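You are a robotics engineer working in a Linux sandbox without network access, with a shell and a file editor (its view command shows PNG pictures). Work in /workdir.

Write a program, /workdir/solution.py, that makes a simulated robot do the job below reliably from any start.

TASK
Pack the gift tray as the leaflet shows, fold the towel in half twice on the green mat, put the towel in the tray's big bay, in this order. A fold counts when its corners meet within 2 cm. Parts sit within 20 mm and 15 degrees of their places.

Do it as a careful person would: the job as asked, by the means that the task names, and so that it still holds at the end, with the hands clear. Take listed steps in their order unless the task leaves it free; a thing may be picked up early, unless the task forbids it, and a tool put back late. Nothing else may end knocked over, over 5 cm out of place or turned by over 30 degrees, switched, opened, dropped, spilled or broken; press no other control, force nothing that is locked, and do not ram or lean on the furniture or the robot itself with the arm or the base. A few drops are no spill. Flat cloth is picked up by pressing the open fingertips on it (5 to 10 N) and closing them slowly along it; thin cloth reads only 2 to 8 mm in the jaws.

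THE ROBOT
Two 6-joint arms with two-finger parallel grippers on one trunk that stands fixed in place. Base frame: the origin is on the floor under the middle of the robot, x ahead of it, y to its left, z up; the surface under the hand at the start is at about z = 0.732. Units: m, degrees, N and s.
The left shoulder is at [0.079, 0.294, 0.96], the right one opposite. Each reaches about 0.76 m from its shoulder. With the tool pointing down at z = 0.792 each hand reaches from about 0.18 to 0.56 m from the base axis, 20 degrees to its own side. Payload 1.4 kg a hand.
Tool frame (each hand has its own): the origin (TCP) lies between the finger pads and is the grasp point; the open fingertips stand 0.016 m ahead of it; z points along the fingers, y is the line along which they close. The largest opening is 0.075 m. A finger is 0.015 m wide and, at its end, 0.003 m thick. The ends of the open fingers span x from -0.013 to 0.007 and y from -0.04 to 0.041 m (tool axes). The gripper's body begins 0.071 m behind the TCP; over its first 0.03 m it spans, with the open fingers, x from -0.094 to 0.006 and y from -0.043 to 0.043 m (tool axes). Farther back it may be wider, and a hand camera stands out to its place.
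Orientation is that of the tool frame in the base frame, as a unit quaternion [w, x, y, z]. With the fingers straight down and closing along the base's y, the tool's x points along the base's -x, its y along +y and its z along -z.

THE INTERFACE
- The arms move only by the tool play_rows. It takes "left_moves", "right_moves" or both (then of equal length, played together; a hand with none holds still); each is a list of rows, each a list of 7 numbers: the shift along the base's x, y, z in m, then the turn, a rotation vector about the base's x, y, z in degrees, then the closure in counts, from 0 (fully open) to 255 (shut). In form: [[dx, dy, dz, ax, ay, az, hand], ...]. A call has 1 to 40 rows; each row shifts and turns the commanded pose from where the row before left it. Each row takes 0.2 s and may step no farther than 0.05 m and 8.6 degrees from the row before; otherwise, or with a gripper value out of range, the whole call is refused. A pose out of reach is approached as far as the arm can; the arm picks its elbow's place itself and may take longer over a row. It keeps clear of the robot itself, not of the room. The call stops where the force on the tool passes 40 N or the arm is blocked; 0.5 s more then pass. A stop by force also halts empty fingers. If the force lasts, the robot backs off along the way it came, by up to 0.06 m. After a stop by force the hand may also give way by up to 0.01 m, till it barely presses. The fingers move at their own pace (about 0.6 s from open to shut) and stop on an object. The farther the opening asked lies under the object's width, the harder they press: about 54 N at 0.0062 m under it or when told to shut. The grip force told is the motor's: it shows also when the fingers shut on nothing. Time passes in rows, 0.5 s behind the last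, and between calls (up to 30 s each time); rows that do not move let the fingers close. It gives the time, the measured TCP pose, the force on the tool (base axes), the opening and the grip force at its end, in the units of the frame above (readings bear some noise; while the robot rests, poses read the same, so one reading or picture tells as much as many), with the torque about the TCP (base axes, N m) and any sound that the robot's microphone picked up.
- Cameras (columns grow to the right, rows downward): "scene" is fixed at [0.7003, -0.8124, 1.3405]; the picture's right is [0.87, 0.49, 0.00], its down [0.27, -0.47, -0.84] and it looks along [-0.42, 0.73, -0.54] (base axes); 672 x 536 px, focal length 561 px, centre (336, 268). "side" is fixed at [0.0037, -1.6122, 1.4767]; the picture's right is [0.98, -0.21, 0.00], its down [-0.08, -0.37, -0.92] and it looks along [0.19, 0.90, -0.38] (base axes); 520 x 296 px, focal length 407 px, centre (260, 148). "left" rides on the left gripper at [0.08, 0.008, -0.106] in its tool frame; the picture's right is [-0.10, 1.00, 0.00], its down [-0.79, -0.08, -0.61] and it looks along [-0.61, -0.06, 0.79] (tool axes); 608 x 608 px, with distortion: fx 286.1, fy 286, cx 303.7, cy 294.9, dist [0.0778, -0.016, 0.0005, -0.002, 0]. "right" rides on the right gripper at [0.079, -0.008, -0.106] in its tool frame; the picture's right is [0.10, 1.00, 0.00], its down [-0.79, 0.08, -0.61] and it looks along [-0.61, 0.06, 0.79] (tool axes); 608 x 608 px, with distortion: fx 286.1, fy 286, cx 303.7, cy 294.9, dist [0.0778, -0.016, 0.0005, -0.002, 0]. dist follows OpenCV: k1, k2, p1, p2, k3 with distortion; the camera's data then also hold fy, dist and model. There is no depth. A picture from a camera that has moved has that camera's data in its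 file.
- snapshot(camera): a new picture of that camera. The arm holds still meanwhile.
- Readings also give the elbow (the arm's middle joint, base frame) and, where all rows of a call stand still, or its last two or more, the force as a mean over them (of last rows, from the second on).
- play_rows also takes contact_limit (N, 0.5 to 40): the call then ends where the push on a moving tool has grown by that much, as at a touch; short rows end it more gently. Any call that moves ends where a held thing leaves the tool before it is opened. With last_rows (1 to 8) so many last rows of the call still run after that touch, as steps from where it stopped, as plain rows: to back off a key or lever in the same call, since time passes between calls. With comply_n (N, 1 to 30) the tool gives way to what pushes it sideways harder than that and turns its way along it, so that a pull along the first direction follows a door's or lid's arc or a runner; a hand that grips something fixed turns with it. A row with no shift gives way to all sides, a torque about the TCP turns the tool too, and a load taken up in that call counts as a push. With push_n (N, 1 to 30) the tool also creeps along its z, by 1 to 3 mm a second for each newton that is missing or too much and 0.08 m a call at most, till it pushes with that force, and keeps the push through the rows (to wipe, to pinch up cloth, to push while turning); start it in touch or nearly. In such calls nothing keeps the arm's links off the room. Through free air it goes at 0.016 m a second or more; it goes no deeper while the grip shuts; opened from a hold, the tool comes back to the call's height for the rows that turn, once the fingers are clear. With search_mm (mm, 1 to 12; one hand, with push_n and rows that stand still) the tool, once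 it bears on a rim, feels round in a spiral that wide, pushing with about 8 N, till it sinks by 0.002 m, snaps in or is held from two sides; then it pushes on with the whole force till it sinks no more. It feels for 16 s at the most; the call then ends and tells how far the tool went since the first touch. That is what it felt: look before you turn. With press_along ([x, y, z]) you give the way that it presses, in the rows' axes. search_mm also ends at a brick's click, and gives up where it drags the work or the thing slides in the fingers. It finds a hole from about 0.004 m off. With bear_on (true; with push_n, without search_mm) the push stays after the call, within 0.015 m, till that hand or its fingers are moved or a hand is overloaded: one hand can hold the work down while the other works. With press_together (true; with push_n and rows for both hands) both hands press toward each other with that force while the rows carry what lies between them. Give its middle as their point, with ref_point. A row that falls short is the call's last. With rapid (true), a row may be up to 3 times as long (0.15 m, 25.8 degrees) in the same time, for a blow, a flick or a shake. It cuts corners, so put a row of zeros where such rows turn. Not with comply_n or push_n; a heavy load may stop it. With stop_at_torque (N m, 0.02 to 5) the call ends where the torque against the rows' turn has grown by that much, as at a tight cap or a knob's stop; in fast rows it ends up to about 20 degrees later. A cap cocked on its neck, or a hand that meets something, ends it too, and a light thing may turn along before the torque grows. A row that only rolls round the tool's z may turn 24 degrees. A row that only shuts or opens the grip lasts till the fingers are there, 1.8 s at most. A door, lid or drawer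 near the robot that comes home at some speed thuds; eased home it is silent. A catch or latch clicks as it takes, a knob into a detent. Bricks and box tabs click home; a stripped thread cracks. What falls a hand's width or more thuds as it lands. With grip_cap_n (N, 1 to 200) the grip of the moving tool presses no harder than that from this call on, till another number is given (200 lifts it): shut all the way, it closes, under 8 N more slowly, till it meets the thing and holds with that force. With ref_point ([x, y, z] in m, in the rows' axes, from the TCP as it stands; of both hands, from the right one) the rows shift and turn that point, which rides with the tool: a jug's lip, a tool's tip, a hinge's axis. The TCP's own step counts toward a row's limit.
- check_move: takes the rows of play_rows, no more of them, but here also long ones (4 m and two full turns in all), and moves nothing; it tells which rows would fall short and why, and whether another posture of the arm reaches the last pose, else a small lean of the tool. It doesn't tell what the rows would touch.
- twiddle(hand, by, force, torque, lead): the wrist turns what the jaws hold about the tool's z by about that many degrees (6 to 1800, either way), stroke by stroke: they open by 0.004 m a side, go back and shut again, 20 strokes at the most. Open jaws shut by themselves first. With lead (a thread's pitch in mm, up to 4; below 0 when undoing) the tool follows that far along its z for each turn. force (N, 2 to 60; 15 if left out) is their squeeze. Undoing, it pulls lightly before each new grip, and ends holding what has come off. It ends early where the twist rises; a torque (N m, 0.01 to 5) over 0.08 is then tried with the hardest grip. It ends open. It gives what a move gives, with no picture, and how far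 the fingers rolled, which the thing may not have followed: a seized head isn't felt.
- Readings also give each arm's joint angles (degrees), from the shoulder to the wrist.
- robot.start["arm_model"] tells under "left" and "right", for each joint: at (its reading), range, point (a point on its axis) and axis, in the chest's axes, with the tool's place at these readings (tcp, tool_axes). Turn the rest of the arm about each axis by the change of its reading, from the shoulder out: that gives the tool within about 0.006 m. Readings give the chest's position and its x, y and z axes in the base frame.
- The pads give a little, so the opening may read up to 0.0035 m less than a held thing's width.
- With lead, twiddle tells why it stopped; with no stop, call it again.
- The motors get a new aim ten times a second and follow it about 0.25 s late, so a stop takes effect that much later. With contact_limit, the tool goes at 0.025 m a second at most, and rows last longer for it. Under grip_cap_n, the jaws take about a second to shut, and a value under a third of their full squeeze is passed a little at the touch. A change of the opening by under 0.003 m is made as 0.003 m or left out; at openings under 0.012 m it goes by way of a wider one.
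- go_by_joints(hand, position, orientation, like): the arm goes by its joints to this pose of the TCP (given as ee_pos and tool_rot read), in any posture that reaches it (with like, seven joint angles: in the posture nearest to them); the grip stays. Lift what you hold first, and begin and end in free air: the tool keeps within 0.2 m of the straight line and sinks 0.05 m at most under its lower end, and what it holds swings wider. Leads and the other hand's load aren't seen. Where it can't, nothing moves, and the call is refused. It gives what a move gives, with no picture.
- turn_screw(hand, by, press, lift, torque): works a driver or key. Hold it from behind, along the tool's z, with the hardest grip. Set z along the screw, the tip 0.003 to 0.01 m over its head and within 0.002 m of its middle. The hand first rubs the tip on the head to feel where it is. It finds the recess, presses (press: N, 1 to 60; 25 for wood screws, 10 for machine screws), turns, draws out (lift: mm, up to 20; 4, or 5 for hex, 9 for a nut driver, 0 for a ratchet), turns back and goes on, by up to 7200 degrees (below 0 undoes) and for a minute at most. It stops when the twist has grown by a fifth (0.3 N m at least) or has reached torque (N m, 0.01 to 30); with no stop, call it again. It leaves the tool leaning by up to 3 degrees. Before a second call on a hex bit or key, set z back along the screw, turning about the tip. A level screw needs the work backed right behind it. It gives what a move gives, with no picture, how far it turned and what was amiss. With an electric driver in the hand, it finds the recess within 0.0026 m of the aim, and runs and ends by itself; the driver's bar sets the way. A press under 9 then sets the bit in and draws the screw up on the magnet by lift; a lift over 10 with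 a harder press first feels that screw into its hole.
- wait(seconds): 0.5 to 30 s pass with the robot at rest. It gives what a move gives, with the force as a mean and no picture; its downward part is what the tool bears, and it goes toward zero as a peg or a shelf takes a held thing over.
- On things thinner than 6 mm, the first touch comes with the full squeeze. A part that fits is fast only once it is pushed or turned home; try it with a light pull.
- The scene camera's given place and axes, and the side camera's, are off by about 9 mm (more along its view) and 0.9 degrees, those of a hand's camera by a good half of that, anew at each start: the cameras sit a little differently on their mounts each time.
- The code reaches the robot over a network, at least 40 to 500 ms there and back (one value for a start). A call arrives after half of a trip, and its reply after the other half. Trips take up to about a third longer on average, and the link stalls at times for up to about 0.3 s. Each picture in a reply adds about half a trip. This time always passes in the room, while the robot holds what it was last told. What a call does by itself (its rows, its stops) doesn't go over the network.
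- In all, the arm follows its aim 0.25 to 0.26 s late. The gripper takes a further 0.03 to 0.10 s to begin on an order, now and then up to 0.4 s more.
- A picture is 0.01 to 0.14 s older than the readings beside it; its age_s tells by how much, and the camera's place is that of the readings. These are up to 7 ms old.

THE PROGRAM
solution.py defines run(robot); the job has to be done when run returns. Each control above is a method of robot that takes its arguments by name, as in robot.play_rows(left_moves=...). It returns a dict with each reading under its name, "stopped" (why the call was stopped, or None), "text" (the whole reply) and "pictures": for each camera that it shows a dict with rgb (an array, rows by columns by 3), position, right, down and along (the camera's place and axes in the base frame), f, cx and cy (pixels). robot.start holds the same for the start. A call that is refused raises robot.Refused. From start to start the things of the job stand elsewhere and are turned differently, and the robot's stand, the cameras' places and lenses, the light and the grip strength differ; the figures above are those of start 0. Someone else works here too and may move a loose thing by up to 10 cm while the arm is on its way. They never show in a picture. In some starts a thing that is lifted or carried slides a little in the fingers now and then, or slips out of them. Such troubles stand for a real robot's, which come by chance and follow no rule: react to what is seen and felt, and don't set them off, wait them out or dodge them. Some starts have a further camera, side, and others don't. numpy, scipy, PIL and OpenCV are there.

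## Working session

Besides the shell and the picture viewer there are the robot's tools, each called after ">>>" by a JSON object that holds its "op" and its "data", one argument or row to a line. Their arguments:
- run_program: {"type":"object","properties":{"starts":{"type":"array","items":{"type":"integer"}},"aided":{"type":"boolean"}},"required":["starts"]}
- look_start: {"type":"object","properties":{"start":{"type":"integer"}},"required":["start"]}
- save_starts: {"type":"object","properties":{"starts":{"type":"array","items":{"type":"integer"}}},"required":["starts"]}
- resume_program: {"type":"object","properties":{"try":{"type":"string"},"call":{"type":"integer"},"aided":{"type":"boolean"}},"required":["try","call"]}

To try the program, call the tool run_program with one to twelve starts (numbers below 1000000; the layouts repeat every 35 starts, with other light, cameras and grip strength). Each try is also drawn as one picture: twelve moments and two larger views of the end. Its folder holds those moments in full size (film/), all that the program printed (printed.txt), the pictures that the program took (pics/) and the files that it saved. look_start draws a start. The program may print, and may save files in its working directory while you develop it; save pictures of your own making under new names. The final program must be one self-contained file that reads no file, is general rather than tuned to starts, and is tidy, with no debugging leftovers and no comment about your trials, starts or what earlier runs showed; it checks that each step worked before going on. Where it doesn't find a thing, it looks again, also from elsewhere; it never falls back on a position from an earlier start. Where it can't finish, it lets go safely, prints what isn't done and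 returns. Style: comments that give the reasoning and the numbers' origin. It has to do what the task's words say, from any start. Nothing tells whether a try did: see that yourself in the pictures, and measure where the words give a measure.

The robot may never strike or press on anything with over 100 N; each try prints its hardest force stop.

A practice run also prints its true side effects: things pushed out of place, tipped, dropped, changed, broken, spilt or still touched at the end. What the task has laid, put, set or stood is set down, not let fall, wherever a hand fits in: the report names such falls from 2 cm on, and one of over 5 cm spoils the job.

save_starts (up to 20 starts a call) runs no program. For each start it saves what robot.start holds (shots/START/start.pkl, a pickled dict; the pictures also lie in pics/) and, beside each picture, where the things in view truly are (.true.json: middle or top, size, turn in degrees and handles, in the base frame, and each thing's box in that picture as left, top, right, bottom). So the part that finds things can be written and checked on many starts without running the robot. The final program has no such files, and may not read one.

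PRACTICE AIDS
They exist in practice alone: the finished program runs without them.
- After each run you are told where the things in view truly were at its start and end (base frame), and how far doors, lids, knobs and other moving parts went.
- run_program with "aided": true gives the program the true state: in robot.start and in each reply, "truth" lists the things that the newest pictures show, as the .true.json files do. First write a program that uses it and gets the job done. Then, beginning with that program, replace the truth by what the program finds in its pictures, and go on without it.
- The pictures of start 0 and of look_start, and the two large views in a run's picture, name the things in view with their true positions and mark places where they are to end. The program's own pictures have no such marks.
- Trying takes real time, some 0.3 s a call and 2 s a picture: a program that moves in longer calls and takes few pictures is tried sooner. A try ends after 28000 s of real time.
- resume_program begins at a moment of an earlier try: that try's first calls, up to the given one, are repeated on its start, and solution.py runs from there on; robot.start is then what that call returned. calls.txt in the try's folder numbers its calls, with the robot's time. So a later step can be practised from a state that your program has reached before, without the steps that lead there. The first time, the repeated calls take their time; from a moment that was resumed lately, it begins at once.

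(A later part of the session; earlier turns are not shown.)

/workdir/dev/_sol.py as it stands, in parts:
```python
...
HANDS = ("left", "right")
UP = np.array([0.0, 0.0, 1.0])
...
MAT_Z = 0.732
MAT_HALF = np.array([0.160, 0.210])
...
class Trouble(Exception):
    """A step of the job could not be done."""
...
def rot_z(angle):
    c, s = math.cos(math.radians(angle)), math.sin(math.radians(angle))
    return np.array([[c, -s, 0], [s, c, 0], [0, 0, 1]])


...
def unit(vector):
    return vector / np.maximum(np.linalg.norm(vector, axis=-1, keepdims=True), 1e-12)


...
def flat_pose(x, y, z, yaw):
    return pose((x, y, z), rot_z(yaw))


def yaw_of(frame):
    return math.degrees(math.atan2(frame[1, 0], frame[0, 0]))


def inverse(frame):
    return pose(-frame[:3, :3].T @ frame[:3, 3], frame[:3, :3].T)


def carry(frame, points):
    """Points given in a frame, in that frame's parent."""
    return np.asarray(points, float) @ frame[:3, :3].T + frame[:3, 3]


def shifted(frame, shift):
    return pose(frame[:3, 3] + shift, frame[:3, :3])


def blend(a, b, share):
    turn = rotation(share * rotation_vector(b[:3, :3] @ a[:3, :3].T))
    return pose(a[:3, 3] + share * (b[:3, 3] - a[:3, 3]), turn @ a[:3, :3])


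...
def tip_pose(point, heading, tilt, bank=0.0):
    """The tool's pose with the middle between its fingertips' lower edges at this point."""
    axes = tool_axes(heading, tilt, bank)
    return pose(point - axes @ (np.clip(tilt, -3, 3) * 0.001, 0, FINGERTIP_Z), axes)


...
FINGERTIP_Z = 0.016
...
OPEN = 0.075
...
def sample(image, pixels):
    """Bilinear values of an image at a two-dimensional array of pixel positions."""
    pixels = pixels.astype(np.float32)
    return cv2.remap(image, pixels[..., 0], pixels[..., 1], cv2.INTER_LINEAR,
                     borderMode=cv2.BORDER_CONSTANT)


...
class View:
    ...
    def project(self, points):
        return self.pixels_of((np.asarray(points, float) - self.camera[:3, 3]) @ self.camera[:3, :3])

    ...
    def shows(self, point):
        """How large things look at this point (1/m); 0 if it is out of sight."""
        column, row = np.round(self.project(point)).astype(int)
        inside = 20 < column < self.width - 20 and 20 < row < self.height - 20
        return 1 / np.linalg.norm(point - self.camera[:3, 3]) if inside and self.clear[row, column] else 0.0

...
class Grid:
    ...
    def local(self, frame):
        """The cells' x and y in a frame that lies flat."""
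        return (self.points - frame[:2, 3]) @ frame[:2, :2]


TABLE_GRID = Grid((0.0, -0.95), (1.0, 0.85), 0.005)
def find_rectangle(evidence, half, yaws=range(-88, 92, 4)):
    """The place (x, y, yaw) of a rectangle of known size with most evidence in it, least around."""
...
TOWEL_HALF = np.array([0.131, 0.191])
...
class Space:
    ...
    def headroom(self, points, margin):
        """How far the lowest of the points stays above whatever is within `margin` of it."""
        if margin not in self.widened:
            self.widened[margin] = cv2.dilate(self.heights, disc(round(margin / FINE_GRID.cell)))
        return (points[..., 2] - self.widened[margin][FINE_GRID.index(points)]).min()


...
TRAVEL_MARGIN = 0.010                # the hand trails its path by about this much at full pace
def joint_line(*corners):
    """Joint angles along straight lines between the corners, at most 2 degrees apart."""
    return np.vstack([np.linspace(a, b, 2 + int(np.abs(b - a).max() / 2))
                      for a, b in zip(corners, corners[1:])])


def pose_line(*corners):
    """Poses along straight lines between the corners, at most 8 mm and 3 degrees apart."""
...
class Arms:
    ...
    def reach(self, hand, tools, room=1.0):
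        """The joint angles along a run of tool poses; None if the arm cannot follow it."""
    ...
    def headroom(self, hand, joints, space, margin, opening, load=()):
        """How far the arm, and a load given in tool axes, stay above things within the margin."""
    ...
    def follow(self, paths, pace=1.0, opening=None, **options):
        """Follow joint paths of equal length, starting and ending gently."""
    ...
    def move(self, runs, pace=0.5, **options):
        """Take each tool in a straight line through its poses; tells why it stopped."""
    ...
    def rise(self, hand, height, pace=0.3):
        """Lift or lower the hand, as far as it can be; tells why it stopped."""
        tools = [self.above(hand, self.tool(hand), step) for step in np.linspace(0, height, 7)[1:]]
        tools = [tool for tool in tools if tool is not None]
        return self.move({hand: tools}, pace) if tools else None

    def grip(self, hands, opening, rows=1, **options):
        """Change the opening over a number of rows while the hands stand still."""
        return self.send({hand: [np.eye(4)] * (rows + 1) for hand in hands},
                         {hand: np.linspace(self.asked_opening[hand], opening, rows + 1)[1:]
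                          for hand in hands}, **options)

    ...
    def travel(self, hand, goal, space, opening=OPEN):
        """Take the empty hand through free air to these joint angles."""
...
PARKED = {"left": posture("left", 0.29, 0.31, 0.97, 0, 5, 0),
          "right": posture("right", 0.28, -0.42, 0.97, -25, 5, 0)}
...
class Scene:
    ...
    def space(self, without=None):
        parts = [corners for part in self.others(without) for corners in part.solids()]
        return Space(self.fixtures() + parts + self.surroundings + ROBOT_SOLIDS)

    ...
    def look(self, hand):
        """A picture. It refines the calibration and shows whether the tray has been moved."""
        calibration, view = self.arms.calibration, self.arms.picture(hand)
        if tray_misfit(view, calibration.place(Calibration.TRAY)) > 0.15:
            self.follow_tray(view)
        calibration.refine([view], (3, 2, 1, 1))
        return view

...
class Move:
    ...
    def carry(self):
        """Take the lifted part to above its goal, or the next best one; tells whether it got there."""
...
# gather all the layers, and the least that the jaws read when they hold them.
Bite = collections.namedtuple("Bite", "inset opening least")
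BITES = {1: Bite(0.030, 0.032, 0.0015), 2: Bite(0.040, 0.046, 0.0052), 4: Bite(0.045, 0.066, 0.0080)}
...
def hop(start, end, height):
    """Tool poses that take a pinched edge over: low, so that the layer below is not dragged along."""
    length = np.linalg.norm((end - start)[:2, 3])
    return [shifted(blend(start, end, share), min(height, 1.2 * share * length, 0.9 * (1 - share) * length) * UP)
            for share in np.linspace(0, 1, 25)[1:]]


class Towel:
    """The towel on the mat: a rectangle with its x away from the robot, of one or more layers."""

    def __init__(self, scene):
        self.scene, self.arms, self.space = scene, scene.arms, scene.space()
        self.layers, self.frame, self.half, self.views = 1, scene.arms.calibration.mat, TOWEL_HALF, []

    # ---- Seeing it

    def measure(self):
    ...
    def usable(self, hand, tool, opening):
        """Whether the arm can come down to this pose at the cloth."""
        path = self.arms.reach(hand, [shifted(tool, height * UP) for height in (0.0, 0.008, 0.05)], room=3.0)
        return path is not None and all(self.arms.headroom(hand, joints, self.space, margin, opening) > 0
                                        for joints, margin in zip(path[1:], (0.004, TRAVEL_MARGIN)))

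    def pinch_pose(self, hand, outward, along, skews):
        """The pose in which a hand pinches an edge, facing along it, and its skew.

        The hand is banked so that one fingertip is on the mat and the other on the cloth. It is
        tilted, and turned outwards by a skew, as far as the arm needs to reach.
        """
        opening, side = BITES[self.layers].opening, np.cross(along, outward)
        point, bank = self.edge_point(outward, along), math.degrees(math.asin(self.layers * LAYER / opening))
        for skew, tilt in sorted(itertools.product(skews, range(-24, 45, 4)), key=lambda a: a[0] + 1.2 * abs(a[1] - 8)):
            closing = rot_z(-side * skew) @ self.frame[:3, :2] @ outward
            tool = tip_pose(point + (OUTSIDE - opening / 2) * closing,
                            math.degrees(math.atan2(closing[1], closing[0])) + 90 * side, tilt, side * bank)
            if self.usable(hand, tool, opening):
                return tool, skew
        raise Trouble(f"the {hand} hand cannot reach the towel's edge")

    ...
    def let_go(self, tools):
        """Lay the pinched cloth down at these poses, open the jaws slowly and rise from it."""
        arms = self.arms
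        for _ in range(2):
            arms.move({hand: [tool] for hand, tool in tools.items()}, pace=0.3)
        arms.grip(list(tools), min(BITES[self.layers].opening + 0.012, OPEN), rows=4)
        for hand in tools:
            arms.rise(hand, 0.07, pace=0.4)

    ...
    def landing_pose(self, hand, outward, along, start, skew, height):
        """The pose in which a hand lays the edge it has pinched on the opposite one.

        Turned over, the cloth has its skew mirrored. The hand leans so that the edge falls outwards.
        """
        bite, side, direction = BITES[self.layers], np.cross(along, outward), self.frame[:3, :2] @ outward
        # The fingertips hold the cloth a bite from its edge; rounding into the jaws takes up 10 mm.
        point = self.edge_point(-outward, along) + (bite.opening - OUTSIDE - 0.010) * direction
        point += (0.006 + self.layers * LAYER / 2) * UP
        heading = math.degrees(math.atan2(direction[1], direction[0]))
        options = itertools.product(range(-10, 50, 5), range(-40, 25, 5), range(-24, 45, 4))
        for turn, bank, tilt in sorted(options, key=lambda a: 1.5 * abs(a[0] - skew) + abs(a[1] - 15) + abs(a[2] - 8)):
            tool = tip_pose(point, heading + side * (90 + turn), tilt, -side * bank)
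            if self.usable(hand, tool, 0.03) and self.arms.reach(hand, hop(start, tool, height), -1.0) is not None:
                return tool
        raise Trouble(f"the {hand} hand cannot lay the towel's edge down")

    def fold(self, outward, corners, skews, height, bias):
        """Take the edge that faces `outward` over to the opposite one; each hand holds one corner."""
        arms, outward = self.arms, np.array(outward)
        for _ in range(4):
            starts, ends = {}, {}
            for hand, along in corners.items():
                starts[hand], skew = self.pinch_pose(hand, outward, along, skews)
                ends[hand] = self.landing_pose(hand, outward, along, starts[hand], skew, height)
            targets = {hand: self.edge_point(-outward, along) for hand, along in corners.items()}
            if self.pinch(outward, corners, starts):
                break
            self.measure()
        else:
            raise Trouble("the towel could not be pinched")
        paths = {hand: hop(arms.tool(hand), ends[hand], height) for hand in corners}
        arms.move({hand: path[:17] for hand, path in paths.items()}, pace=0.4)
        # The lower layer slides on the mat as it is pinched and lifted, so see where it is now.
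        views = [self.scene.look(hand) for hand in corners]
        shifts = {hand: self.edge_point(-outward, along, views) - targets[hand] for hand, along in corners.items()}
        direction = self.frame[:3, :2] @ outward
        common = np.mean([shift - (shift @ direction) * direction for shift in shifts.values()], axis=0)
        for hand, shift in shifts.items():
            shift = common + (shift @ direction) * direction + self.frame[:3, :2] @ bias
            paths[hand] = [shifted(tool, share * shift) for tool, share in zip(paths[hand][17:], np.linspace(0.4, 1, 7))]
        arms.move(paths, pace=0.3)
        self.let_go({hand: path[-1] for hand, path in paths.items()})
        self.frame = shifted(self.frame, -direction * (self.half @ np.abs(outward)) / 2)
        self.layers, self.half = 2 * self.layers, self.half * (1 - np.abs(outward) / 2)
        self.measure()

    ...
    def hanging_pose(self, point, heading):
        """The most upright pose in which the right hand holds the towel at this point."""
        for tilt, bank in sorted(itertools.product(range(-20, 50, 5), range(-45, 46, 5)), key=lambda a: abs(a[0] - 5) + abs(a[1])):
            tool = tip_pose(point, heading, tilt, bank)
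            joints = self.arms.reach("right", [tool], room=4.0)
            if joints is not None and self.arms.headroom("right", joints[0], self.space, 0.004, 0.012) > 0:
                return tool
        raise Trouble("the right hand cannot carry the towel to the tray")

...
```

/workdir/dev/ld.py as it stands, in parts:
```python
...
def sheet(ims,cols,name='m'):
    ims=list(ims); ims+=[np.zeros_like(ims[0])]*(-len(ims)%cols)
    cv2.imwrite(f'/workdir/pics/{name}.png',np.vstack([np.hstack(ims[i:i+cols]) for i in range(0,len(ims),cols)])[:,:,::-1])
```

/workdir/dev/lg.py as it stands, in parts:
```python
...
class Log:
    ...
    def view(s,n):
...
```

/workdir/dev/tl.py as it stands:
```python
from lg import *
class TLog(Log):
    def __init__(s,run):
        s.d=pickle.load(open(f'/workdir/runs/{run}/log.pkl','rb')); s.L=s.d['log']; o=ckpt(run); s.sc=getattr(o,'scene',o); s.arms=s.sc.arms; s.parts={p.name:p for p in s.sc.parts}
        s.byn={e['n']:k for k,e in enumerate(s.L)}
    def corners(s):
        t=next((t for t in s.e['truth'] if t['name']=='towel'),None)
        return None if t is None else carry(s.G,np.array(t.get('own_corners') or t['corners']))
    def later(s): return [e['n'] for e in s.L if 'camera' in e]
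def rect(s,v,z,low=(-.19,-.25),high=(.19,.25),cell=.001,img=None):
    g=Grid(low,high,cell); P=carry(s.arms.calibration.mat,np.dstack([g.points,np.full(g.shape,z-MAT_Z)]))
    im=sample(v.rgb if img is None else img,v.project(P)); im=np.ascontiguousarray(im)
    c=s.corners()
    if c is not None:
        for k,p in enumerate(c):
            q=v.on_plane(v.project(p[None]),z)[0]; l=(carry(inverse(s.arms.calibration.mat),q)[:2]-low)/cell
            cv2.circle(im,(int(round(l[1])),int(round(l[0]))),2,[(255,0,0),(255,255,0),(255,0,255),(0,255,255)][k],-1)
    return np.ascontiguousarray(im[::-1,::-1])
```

View /workdir/pics/m.png

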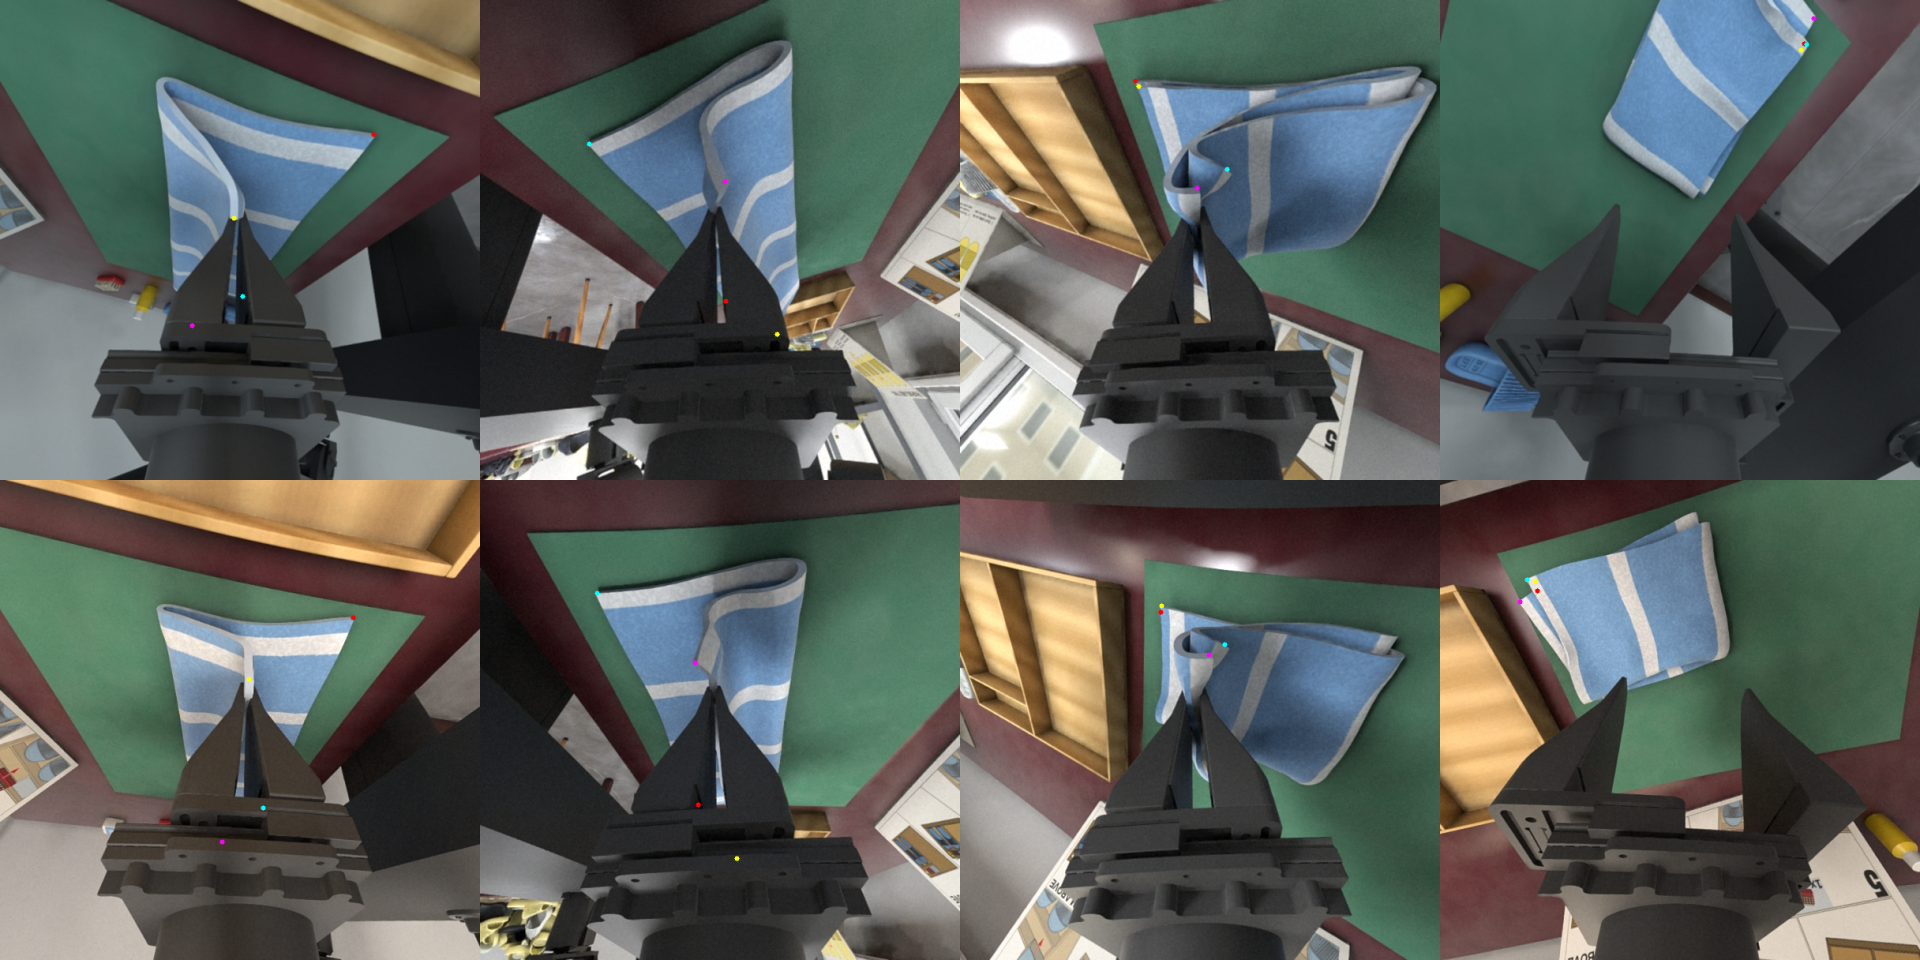

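```bash
cd /workdir/dev; tail -n 3 ../runs/025_start3/out.txt | cut -c1-200; grep TOWEL ../runs/025_start21/out.txt | tail -n 3;  python3 - <<'E'
from tl import *
ims=[]
for run in ('025_start3','025_start21'):
    s=TLog(run)
    for n in s.later()[-4:]:
        v=s.view(n); im=v.rgb.copy(); c=s.corners()
        for k,u in enumerate(v.project(c)): cv2.circle(im,tuple(int(x) for x in np.clip(u,-99,999)),3,[(255,0,0),(255,255,0),(255,0,255),(0,255,255)][k],-1)
        ims.append(cv2.resize(im,(480,480),interpolation=cv2.INTER_AREA))
sheet(ims,4)
print([t for t in s.e['truth'] if t['name']=='towel'])
E
```

```text
#112 snap right idx 31 (1.4)
TOWEL stowed [[96, -398, 6], [93, -386, 12], [90, -395, 17], [86, -400, 25]] c1-c0 [-3, 12] c2-c3 [4, 5] c2-c0 [-6, 3] c3-c0 [-10, -2] spread 22
#113 t243.0 (589+3.2) 21  r [0.2837, -0.4189, 0.9692] [-27   1 105  69  90  -3] F [0.8, -1.0, -0.5] w 0.0749 0.1  
TOWEL  [[-110, -186, 3], [-108, -177, 9], [-108, -192, 16], [-105, -177, 23]] c1-c0 [2, 9] c2-c3 [-3, -15] c2-c0 [2, -6] c3-c0 [5, 9] spread 22
TOWEL held [[-103, -154, 83], [-100, -153, 94], [-97, -157, 112], [-104, -128, 122]] c1-c0 [3, 1] c2-c3 [7, -29] c2-c0 [6, -3] c3-c0 [-1, 26] spread 47
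TOWEL stowed [[100, -401, 6], [97, -396, 12], [103, -395, 18], [83, -400, 25]] c1-c0 [-3, 5] c2-c3 [20, 5] c2-c0 [3, 6] c3-c0 [-17, 1] spread 26
[{'name': 'towel', 'centre': [0.5, -0.351, 0.748], 'corners': [[0.405, -0.409, 0.756], [0.595, -0.416, 0.738], [0.593, -0.295, 0.76], [0.418, -0.284, 0.75]], 'top_z': 0.779, 'own_corners': [[0.595, -0.416, 0.738], [0.592, -0.411, 0.744], [0.598, -0.41, 0.75], [0.578, -0.415, 0.757]], 'lies_open': 0.26}]
```

View /workdir/pics/m.png

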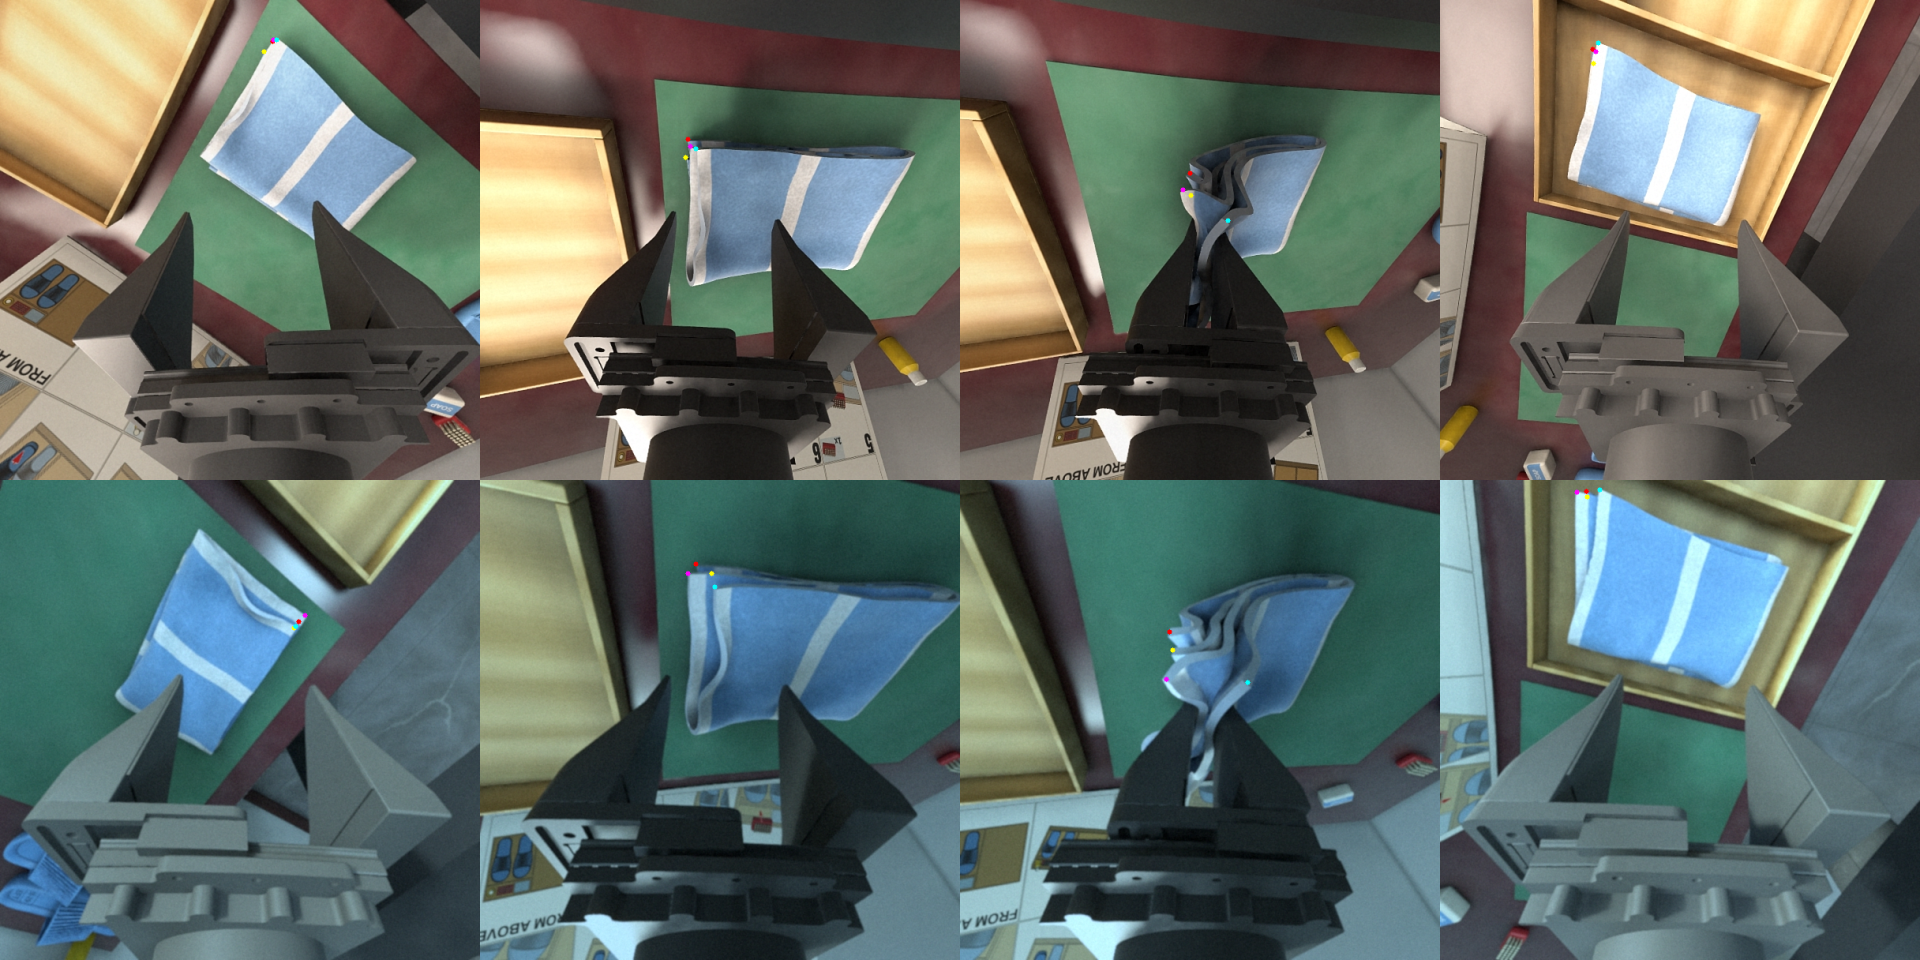

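```bash
cd /workdir; cp src/k_towel.py /workdir/src_024/k_towel_025.py; cat > src/k_towel.py <<'E'


# ---------------------------------------------------------------------------------------------
# The towel
# ---------------------------------------------------------------------------------------------

LAYER, LOOSE_LAYER = 0.0033, 0.006       # one layer of the towel, pressed and lying loose
OUTSIDE = 0.008          # the outer fingertip lands on the mat this far beyond the edge it pinches
PRESS = 7                # N, in the middle of the range that picks up flat cloth
# By the number of layers: how far from the corner the edge is pinched, the opening it takes to
# gather all the layers, and the least that the jaws read when they hold them.
Bite = collections.namedtuple("Bite", "inset opening least")
BITES = {1: Bite(0.030, 0.032, 0.0015), 2: Bite(0.040, 0.046, 0.0052), 4: Bite(0.045, 0.066, 0.0080)}
# The towel's edges, by the way they face in its own axes. Two of them add up to a corner.
FAR, NEAR, LEFT, RIGHT = np.array([(1, 0), (-1, 0), (0, 1), (0, -1)])
CORNERS = list(itertools.product((-1, 1), repeat=2))


def patch(origin, first, second, cells, spacing):
    """Points on a grid that reaches so many cells to both sides of its origin, along two directions."""
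    u, v = np.mgrid[-cells[0]:cells[0] + 1, -cells[1]:cells[1] + 1] * spacing
    return origin + u[..., None] * first + v[..., None] * second


def steepest_first(views, point):
    return sorted(views, key=lambda view: unit(point - view.camera[:3, 3])[2])


def hop(start, end, height):
    """Tool poses that take a pinched edge over: low, so that the layer below is not dragged along."""
    length = np.linalg.norm((end - start)[:2, 3])
    return [shifted(blend(start, end, share), min(height, 1.2 * share * length, 0.9 * (1 - share) * length) * UP)
            for share in np.linspace(0, 1, 25)[1:]]


class Towel:
    """The towel on the mat: a rectangle with its x away from the robot, of one or more layers."""

    def __init__(self, scene):
        self.scene, self.arms, self.space = scene, scene.arms, scene.space()
        self.layers, self.frame, self.half = 1, scene.arms.calibration.mat, TOWEL_HALF
        self.views, self.corners = [], {}

    def direction(self, facing):
        return self.frame[:3, :2] @ facing

    def corner(self, outward, along):
        return self.corners[tuple(outward + along)]

    # ---- Seeing it

    def covers(self, view, points):
        """1 at points of the mat that a view shows under the towel, -1 at bare ones, 0 at hidden ones.

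        Glare on the table is as white as the stripes, so off the mat only blue counts.
        """
        bare = view.green | view.table | view.wood
        white = ~bare & ~view.blue & (view.brightness > 0.6 * np.median(np.append(view.brightness[view.blue], 765)))
        coloured, white = np.float32(view.clear * (1.0 * view.blue - bare)), np.float32(view.clear & white)
        on_mat = (np.abs(carry(inverse(self.arms.calibration.mat), points)[..., :2]) < MAT_HALF).all(-1)
        # A point is under the towel only if the towel is seen above it at all heights of the pile.
        levels = [view.project(points + height * UP) for height in (0.002, self.layers * LOOSE_LAYER - 0.001)]
        return np.min([sample(coloured, pixels) + on_mat * sample(white, pixels) for pixels in levels], axis=0)

    def find_corner(self, views, guess, which):
        """The corner within 4 cm of a guess; None if no view shows one.

        A square of cloth with a bare border on two sides scores 1, a straight edge only 0.5.
        """
        points = patch(guess, *(self.frame[:3, :2] * which).T, (54, 54), 0.001)
        u, v = np.mgrid[-14:15, -14:15]
        inside, border = np.maximum(u, v) < 0, (np.maximum(u, v) > 0) & (np.maximum(u, v) < 7)
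        template = np.float32(inside / inside.sum() - border / border.sum()) / 2
        for view in steepest_first(views, guess):
            scores = cv2.filter2D(np.float32(self.covers(view, points)), -1, template)[14:-14, 14:-14]
            if scores.max() > 0.72:
                return points[14:-14, 14:-14][scores > scores.max() - 0.01].mean(0)
        return None

    def find_edge(self, views, point, outward):
        """Where the towel ends on a line through a point, within 2 cm of it; None if no view shows it."""
        points = patch(point, self.direction(outward), np.cross(UP, self.direction(outward)), (48, 24), 0.0005)
        for view in steepest_first(views, point):
            covered = self.covers(view, points).mean(1)
            k = covered.cumsum().argmax()
            if 8 <= k < len(covered) - 9 and covered[k - 8:k].mean() > 0.3 and covered[k + 1:k + 9].mean() < -0.3:
                return points[k:k + 2].mean((0, 1))
        return None

    def measure(self):
        """Look at the towel from above, find its rectangle, and then each of the corners."""
        self.views = []

        def look_at(spot, distance):
            self.views += filter(None, [self.scene.look_at(spot, distance, steep=True)])

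        for side in (LEFT, RIGHT):
            look_at(carry(self.frame, np.r_[0.6 * side * self.half, 0]), 0.28)
        points = np.dstack([TABLE_GRID.points, np.full(TABLE_GRID.shape, MAT_Z)])
        covered = sum((self.covers(view, points) for view in self.views), np.zeros(TABLE_GRID.shape))
        covered[(np.abs(TABLE_GRID.local(self.arms.calibration.mat)) > MAT_HALF + 0.03).any(-1)] = -1
        x, y, yaw = find_rectangle(covered, self.half, yaw_of(self.frame) + np.arange(-30, 31, 2))
        self.frame = flat_pose(x, y, MAT_Z, yaw)
        for which in CORNERS:
            guess = carry(self.frame, np.r_[which * self.half, 0])
            if self.find_corner(self.views, guess, which) is None:
                look_at(guess, 0.2)
            self.corners[which] = self.find_corner(self.views, guess, which)
            if self.corners[which] is None:
                raise Trouble("the towel does not lie flat on the mat")

    def edge_point(self, outward, along):
        """The point of the edge that faces `outward` that is a bite's inset from the edge `along`."""
        point = self.corner(outward, along) - BITES[self.layers].inset * self.direction(along)
        found = self.find_edge(self.views, point, outward)
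        return point if found is None else found

    def look_again(self, hand, outward, along):
        """Update a corner from where the hand is; returns how far it has shifted."""
        self.views = [self.scene.look(hand)] + self.views
        before = self.corner(outward, along)
        found = self.find_corner(self.views[:1], before, outward + along)
        self.corners[tuple(outward + along)] = before if found is None else found
        return self.corner(outward, along) - before

    # ---- Holding it

    def usable(self, hand, tool, opening):
        """Whether the arm can come down to this pose at the cloth."""
        path = self.arms.reach(hand, [shifted(tool, height * UP) for height in (0.0, 0.008, 0.05)], room=3.0)
        return path is not None and all(self.arms.headroom(hand, joints, self.space, margin, width) > 0 for joints, margin, width
                                        in zip(path[1:], (0.004, TRAVEL_MARGIN), (opening, OPEN)))

    def pinch_pose(self, hand, outward, along, skews):
        """The pose in which a hand pinches an edge, facing along it, and its skew.

        The hand is banked so that one fingertip is on the mat and the other on the cloth. It is
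        tilted, and turned outwards by a skew, as far as the arm needs to reach.
        """
        opening, side = BITES[self.layers].opening, outward[1] * along[0] - outward[0] * along[1]
        point = self.edge_point(outward, along) + (0.001 + self.layers * LAYER / 2) * UP
        bank = math.degrees(math.asin(self.layers * LAYER / opening))
        for skew, tilt in sorted(itertools.product(skews, range(-24, 45, 4)), key=lambda a: a[0] + 1.2 * abs(a[1] - 8)):
            closing = rot_z(-side * skew) @ self.direction(outward)
            tool = tip_pose(point + (OUTSIDE - opening / 2) * closing,
                            math.degrees(math.atan2(closing[1], closing[0])) + 90 * side, tilt, side * bank)
            if self.usable(hand, tool, opening):
                return tool, skew
        raise Trouble(f"the {hand} hand cannot reach the towel's edge")

    def pinch(self, outward, corners, tools):
        """Gather an edge between the fingertips and lift it a little.

        Returns, for each hand, the point of the cloth that it holds; None if one holds nothing.
        """
        arms, bite, hands = self.arms, BITES[self.layers], list(tools)
        for hand in HANDS:
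            if hand not in hands:
                arms.travel(hand, PARKED[hand], self.space)
        for hand, along in corners.items():
            arms.travel(hand, arms.reach(hand, [shifted(tools[hand], 0.05 * UP)])[0], self.space)
            shift = self.look_again(hand, outward, along)
            if np.linalg.norm(shift) > 0.012:
                return None
            tools[hand] = shifted(tools[hand], shift)
        arms.grip(hands, bite.opening, rows=2)
        for height in (0.008, 0.008, 0.0):
            arms.move({hand: [shifted(tool, height * UP)] for hand, tool in tools.items()}, pace=0.3)
        arms.grip(hands, bite.opening, rows=5, push_n=PRESS)
        # The inner fingertip drags its bit of cloth along, so that is where the jaws will hold it.
        tips = {hand: carry(arms.tool(hand), [(0, side * bite.opening / 2, FINGERTIP_Z) for side in (-1, 1)]) for hand in hands}
        held = {hand: min(tips[hand], key=lambda tip: tip @ self.direction(outward)) for hand in hands}
        # The press stays while the jaws shut, unless a stop ends it. They shut by 4 mm a row.
        for press in ({}, {"push_n": PRESS}, {"push_n": PRESS}):
            if not arms.grip(hands, 0.0, rows=2 + int(max(arms.opening[hand] for hand in hands) / 0.004), **press):
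                break
            arms.asked_opening.update({hand: arms.opening[hand] for hand in hands})
        arms.grip(hands, 0.0, rows=2)
        arms.move({hand: [shifted(arms.tool(hand), 0.025 * UP)] for hand in hands}, pace=0.3)
        if self.holds(hands):
            return held
        self.let_go(tools)
        return None

    def holds(self, hands):
        return all(self.arms.opening[hand] > BITES[self.layers].least for hand in hands)

    def let_go(self, tools):
        """Lay the pinched cloth down at these poses, open the jaws slowly and rise from it."""
        arms = self.arms
        for _ in range(2):
            arms.move({hand: [tool] for hand, tool in tools.items()}, pace=0.3)
        arms.grip(list(tools), min(BITES[self.layers].opening + 0.012, OPEN), rows=4)
        for hand in tools:
            arms.rise(hand, 0.07, pace=0.4)

    def left_behind(self, view, outward, along):
        """Whether a view shows cloth still lying at a corner that should have been lifted."""
        inward = -self.direction(outward), -self.direction(along)
        return self.covers(view, patch(self.corner(outward, along) + 0.012 * sum(inward), *inward, (8, 8), 0.001)).mean() > 0.6

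    # ---- Folding it

    def landing_point(self, outward, along, held, bias):
        """Where the fingertips bring the point that they hold, for its corner to meet the opposite one."""
        across, offset = self.direction(outward), (held - self.corner(outward, along)) * (1, 1, 0)
        point = self.corner(-outward, along) + offset - 2 * (offset @ across) * across + self.direction(bias)
        # Rounding up into the jaws takes 10 mm of the cloth.
        return point - 0.010 * across + (0.007 + self.layers * LAYER) * UP

    def landing_pose(self, hand, outward, along, start, skew, height):
        """The pose in which a hand lays the edge it has pinched on the opposite one.

        Turned over, the cloth has its skew mirrored. The hand leans so that the edge falls outwards.
        """
        side, across = outward[1] * along[0] - outward[0] * along[1], self.direction(outward)
        held = carry(start, (0, 0, FINGERTIP_Z)) - BITES[self.layers].opening / 2 * rot_z(-side * skew) @ across
        point, heading = self.landing_point(outward, along, held, (0, 0)), math.degrees(math.atan2(across[1], across[0]))
        options = itertools.product(range(-10, 50, 5), range(-40, 25, 5), range(-24, 45, 4))
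        for turn, bank, tilt in sorted(options, key=lambda a: 1.5 * abs(a[0] - skew) + abs(a[1] - 15) + abs(a[2] - 8)):
            tool = tip_pose(point, heading + side * (90 + turn), tilt, -side * bank)
            if self.usable(hand, tool, 0.03) and self.arms.reach(hand, hop(start, tool, height), -1.0) is not None:
                return tool
        raise Trouble(f"the {hand} hand cannot lay the towel's edge down")

    def try_to_fold(self, outward, corners, skews, height, bias):
        """One attempt at a fold. If the cloth is not held, it is laid back; tells whether it is over."""
        arms, starts, ends = self.arms, {}, {}
        for hand, along in corners.items():
            starts[hand], skew = self.pinch_pose(hand, outward, along, skews)
            ends[hand] = self.landing_pose(hand, outward, along, starts[hand], skew, height)
        held = self.pinch(outward, corners, starts)
        if held is None:
            return False
        paths = {hand: hop(arms.tool(hand), ends[hand], height) for hand in corners}
        arms.move({hand: path[:17] for hand, path in paths.items()}, pace=0.4)
        # The lower layer slides on the mat as it is pinched and lifted, so see where it is now.
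        shifts, lost = {}, not self.holds(corners)
        for hand, along in corners.items():
            self.look_again(hand, -outward, along)
            lost |= self.left_behind(self.views[0], outward, along)
            landing = self.landing_point(outward, along, held[hand], bias)
            shifts[hand] = (landing - carry(ends[hand], (0, 0, FINGERTIP_Z))) * (1, 1, 0)
        if lost:
            arms.move({hand: hop(arms.tool(hand), starts[hand], 0.02) for hand in corners}, pace=0.4)
            self.let_go(starts)
            return False
        # Along the edge the hands shift together, or they would stretch it.
        across = self.direction(outward)
        common = np.mean([shift - (shift @ across) * across for shift in shifts.values()], axis=0)
        for hand, shift in shifts.items():
            paths[hand] = [shifted(tool, share * (common + (shift @ across) * across))
                           for tool, share in zip(paths[hand][17:], np.linspace(0.4, 1, 7))]
        arms.move(paths, pace=0.3)
        self.let_go({hand: path[-1] for hand, path in paths.items()})
        return True

    def fold(self, outward, corners, skews, height, bias):
        """Take the edge that faces `outward` over to the opposite one; each hand holds one corner."""
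        for _ in range(4):
            if self.try_to_fold(outward, corners, skews, height, bias):
                break
            self.measure()
        else:
            raise Trouble("the towel could not be held")
        self.frame = shifted(self.frame, -self.direction(outward * self.half / 2))
        self.layers, self.half = 2 * self.layers, self.half * (1 - np.abs(outward) / 2)
        self.measure()

    # ---- Putting it in the tray

    def hanging_pose(self, point, heading):
        """The most upright pose in which the right hand holds the towel at this point."""
        for tilt, bank in sorted(itertools.product(range(-20, 50, 5), range(-45, 46, 5)), key=lambda a: abs(a[0] - 5) + abs(a[1])):
            tool = tip_pose(point, heading, tilt, bank)
            joints = self.arms.reach("right", [tool], room=4.0)
            if joints is not None and self.arms.headroom("right", joints[0], self.space, 0.004, 0.012) > 0:
                return tool
        raise Trouble("the right hand cannot carry the towel to the tray")

    def try_to_lift(self):
        """Pinch all four corners and peel the towel off the mat; tells whether it hangs from the hand."""
        arms, tools = self.arms, {"right": self.pinch_pose("right", RIGHT, NEAR, [0])[0]}
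        peeled = self.hanging_pose(self.edge_point(RIGHT, NEAR) + self.direction(0.13 * LEFT) + 0.208 * UP, yaw_of(self.frame))
        if self.pinch(RIGHT, {"right": NEAR}, tools) is None:
            return False
        path = pose_line(arms.tool("right"), peeled)[1:]
        arms.move({"right": path[:len(path) // 2]}, pace=0.4)
        if self.left_behind(self.scene.look("right"), RIGHT, NEAR) or not self.holds(["right"]):
            self.let_go(tools)
            return False
        arms.move({"right": path[len(path) // 2:]}, pace=0.4)
        return True

    def stow(self):
        """Lay the hanging towel along the big bay, its crease first, so that the corners stay together."""
        arms, tray = self.arms, self.arms.calibration.tray
        y = 0.09 - self.half[0] + BITES[self.layers].inset
        over, touching, laid = (self.hanging_pose(carry(tray, point), yaw_of(tray) + 90)
                                for point in ((-0.085, y + 0.02, 0.205), (-0.085, y + 0.02, 0.155), (0.045, y, 0.03)))
        for _ in range(4):
            if self.try_to_lift():
                break
            self.measure()
        else:
            raise Trouble("the folded towel could not be held")
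        arms.follow({"right": joint_line(arms.joints["right"], arms.reach("right", [over])[0])}, pace=0.4)
        arms.move({"right": pose_line(over, touching, laid)[1:]}, pace=0.3)
        self.let_go({"right": laid})
E
cd dev; cat > t_cn.py <<'E'
from tl import *
import sys,re
rows=[]
for run in sys.argv[1:]:
    s=TLog(run); T=Towel(s.sc)
    for n in s.later():
        v=s.view(n); c=s.corners()
        if c is None: continue
        M=s.arms.calibration.mat; L=carry(inverse(M),c); T.frame=M@flat_pose(0,0,0,3.5)
        if L[:,1].max()<-.25: continue
        todo=[]
        if np.linalg.norm(L[0]-L[1])>.2: T.layers=1; todo=[((-1,-1),[0]),((1,-1),[1]),((1,1),[2]),((-1,1),[3])]
        elif L[1,2]>.04 and L[0,2]<.02: T.layers=1; todo=[((-1,-1),[0]),((-1,1),[3])]
        elif np.linalg.norm(L[0]-L[3])>.3: T.layers=2; todo=[((-1,-1),[0,1]),((-1,1),[2,3])]
        elif L[3,2]>.04 and L[0,2]<.02: T.layers=2; todo=[((-1,-1),[0,1])]
        elif L[0,2]<.02: T.layers=4; todo=[((-1,-1),[0,1,2,3])]
        for w,ids in todo:
            o=np.r_[(L[ids,:2]*w).max(0)*w,0]; g=carry(M,o)
            if not v.shows(g): continue
            f=T.find_corner([v],g+(.01,-.007,0),w); ang=np.degrees(np.arccos(-unit(g-v.camera[:3,3])[2]))
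            e=None if f is None else ((carry(inverse(M),f)-o)[:2]*w*1e3)
            rows.append((T.layers,ang,e))
            if e is None or abs(e).max()>4: print(run,n,T.layers,w,'ang %.0f'%ang,None if e is None else e.round(1),((L[ids,:2]-o[:2])*w*1e3).round().tolist())
for l in (1,2,4):
  for lo,hi in ((0,20),(20,35),(35,50),(50,90)):
    E=np.array([e for k,a,e in rows if k==l and lo<=a<hi and e is not None]); print(l,lo,hi,len(E),sum(1 for k,a,e in rows if k==l and lo<=a<hi and e is None),E.mean(0).round(1) if len(E) else '',E.std(0).round(1) if len(E) else '')
E
python3 t_cn.py 025_start{0,3,2,18,5,21}
```

```text
025_start0 103 2 (-1, -1) ang 38 [-1.4 -4.6] [[-7.0, -0.0], [-0.0, -8.0]]
025_start0 111 4 (-1, -1) ang 30 [  1.6 -19.9] [[-6.0, -16.0], [-0.0, -22.0], [-14.0, -0.0], [-0.0, -21.0]]
025_start0 113 4 (-1, -1) ang 17 [-13.1  -1.3] [[-6.0, -16.0], [-0.0, -22.0], [-14.0, -0.0], [-0.0, -21.0]]
025_start3 38 1 (1, -1) ang 74 [ 6.5 13.6] [[0.0, -0.0]]
025_start2 41 1 (1, 1) ang 73 None [[0.0, 0.0]]
025_start2 41 1 (-1, 1) ang 75 None [[-0.0, 0.0]]
025_start2 60 1 (1, -1) ang 48 [2.8 4.5] [[0.0, -0.0]]
025_start2 65 1 (-1, 1) ang 75 None [[-0.0, 0.0]]
025_start2 86 2 (-1, 1) ang 21 [ 1.8 -6.1] [[-0.0, -7.0], [-8.0, 0.0]]
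025_start2 92 2 (-1, 1) ang 16 [-0.3 -7.3] [[-0.0, -7.0], [-8.0, 0.0]]
025_start2 112 4 (-1, -1) ang 16 None [[-0.0, -7.0], [-2.0, -6.0], [-3.0, -0.0], [-11.0, -16.0]]
025_start18 39 1 (1, 1) ang 50 [ 3.3 -5.7] [[0.0, 0.0]]
025_start18 41 1 (-1, 1) ang 76 None [[-0.0, 0.0]]
025_start18 68 2 (-1, 1) ang 18 [ 1.2 -4.2] [[-9.0, 0.0], [-0.0, -5.0]]
025_start18 77 2 (-1, -1) ang 43 [-0.2 -5.4] [[-0.0, -0.0], [-2.0, -9.0]]
025_start18 85 4 (-1, -1) ang 30 [-9.2 -5.4] [[-0.0, -13.0], [-1.0, -22.0], [-9.0, -0.0], [-2.0, -20.0]]
025_start18 88 4 (-1, -1) ang 16 [-10.1  -0.6] [[-0.0, -13.0], [-1.0, -22.0], [-9.0, -0.0], [-2.0, -20.0]]
025_start5 40 1 (-1, 1) ang 78 None [[-0.0, 0.0]]
025_start5 42 1 (-1, -1) ang 75 None [[-0.0, -0.0]]
025_start5 77 2 (-1, 1) ang 47 [  0.6 -13.6] [[-0.0, -7.0], [-1.0, 0.0]]
025_start21 39 1 (-1, 1) ang 45 None [[-0.0, 0.0]]
025_start21 46 1 (1, 1) ang 79 [ 2.6 14.5] [[0.0, 0.0]]
025_start21 48 1 (-1, -1) ang 81 None [[-0.0, -0.0]]
025_start21 82 2 (-1, -1) ang 41 [ 1.3 -4.7] [[-0.0, -0.0], [-2.0, -9.0]]
1 0 20 5 0 [ 0.6 -0.4] [0.2 1. ]
1 20 35 39 0 [1.1 0.1] [0.5 0.6]
1 35 50 6 1 [1.6 0.3] [0.6 2.1]
1 50 90 6 7 [2.9 3.6] [1.7 7.8]
2 0 20 22 0 [ 0.  -1.1] [0.7 2. ]
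2 20 35 4 0 [ 0.1 -3.2] [1.4 2.4]
2 35 50 5 0 [ 0.2 -5.1] [0.9 5.2]
2 50 90 0 0  
4 0 20 6 1 [-4.7 -1.6] [5.  0.8]
4 20 35 3 0 [-3.  -9.6] [4.6 7.4]
4 35 50 0 0  
4 50 90 0 0  
```

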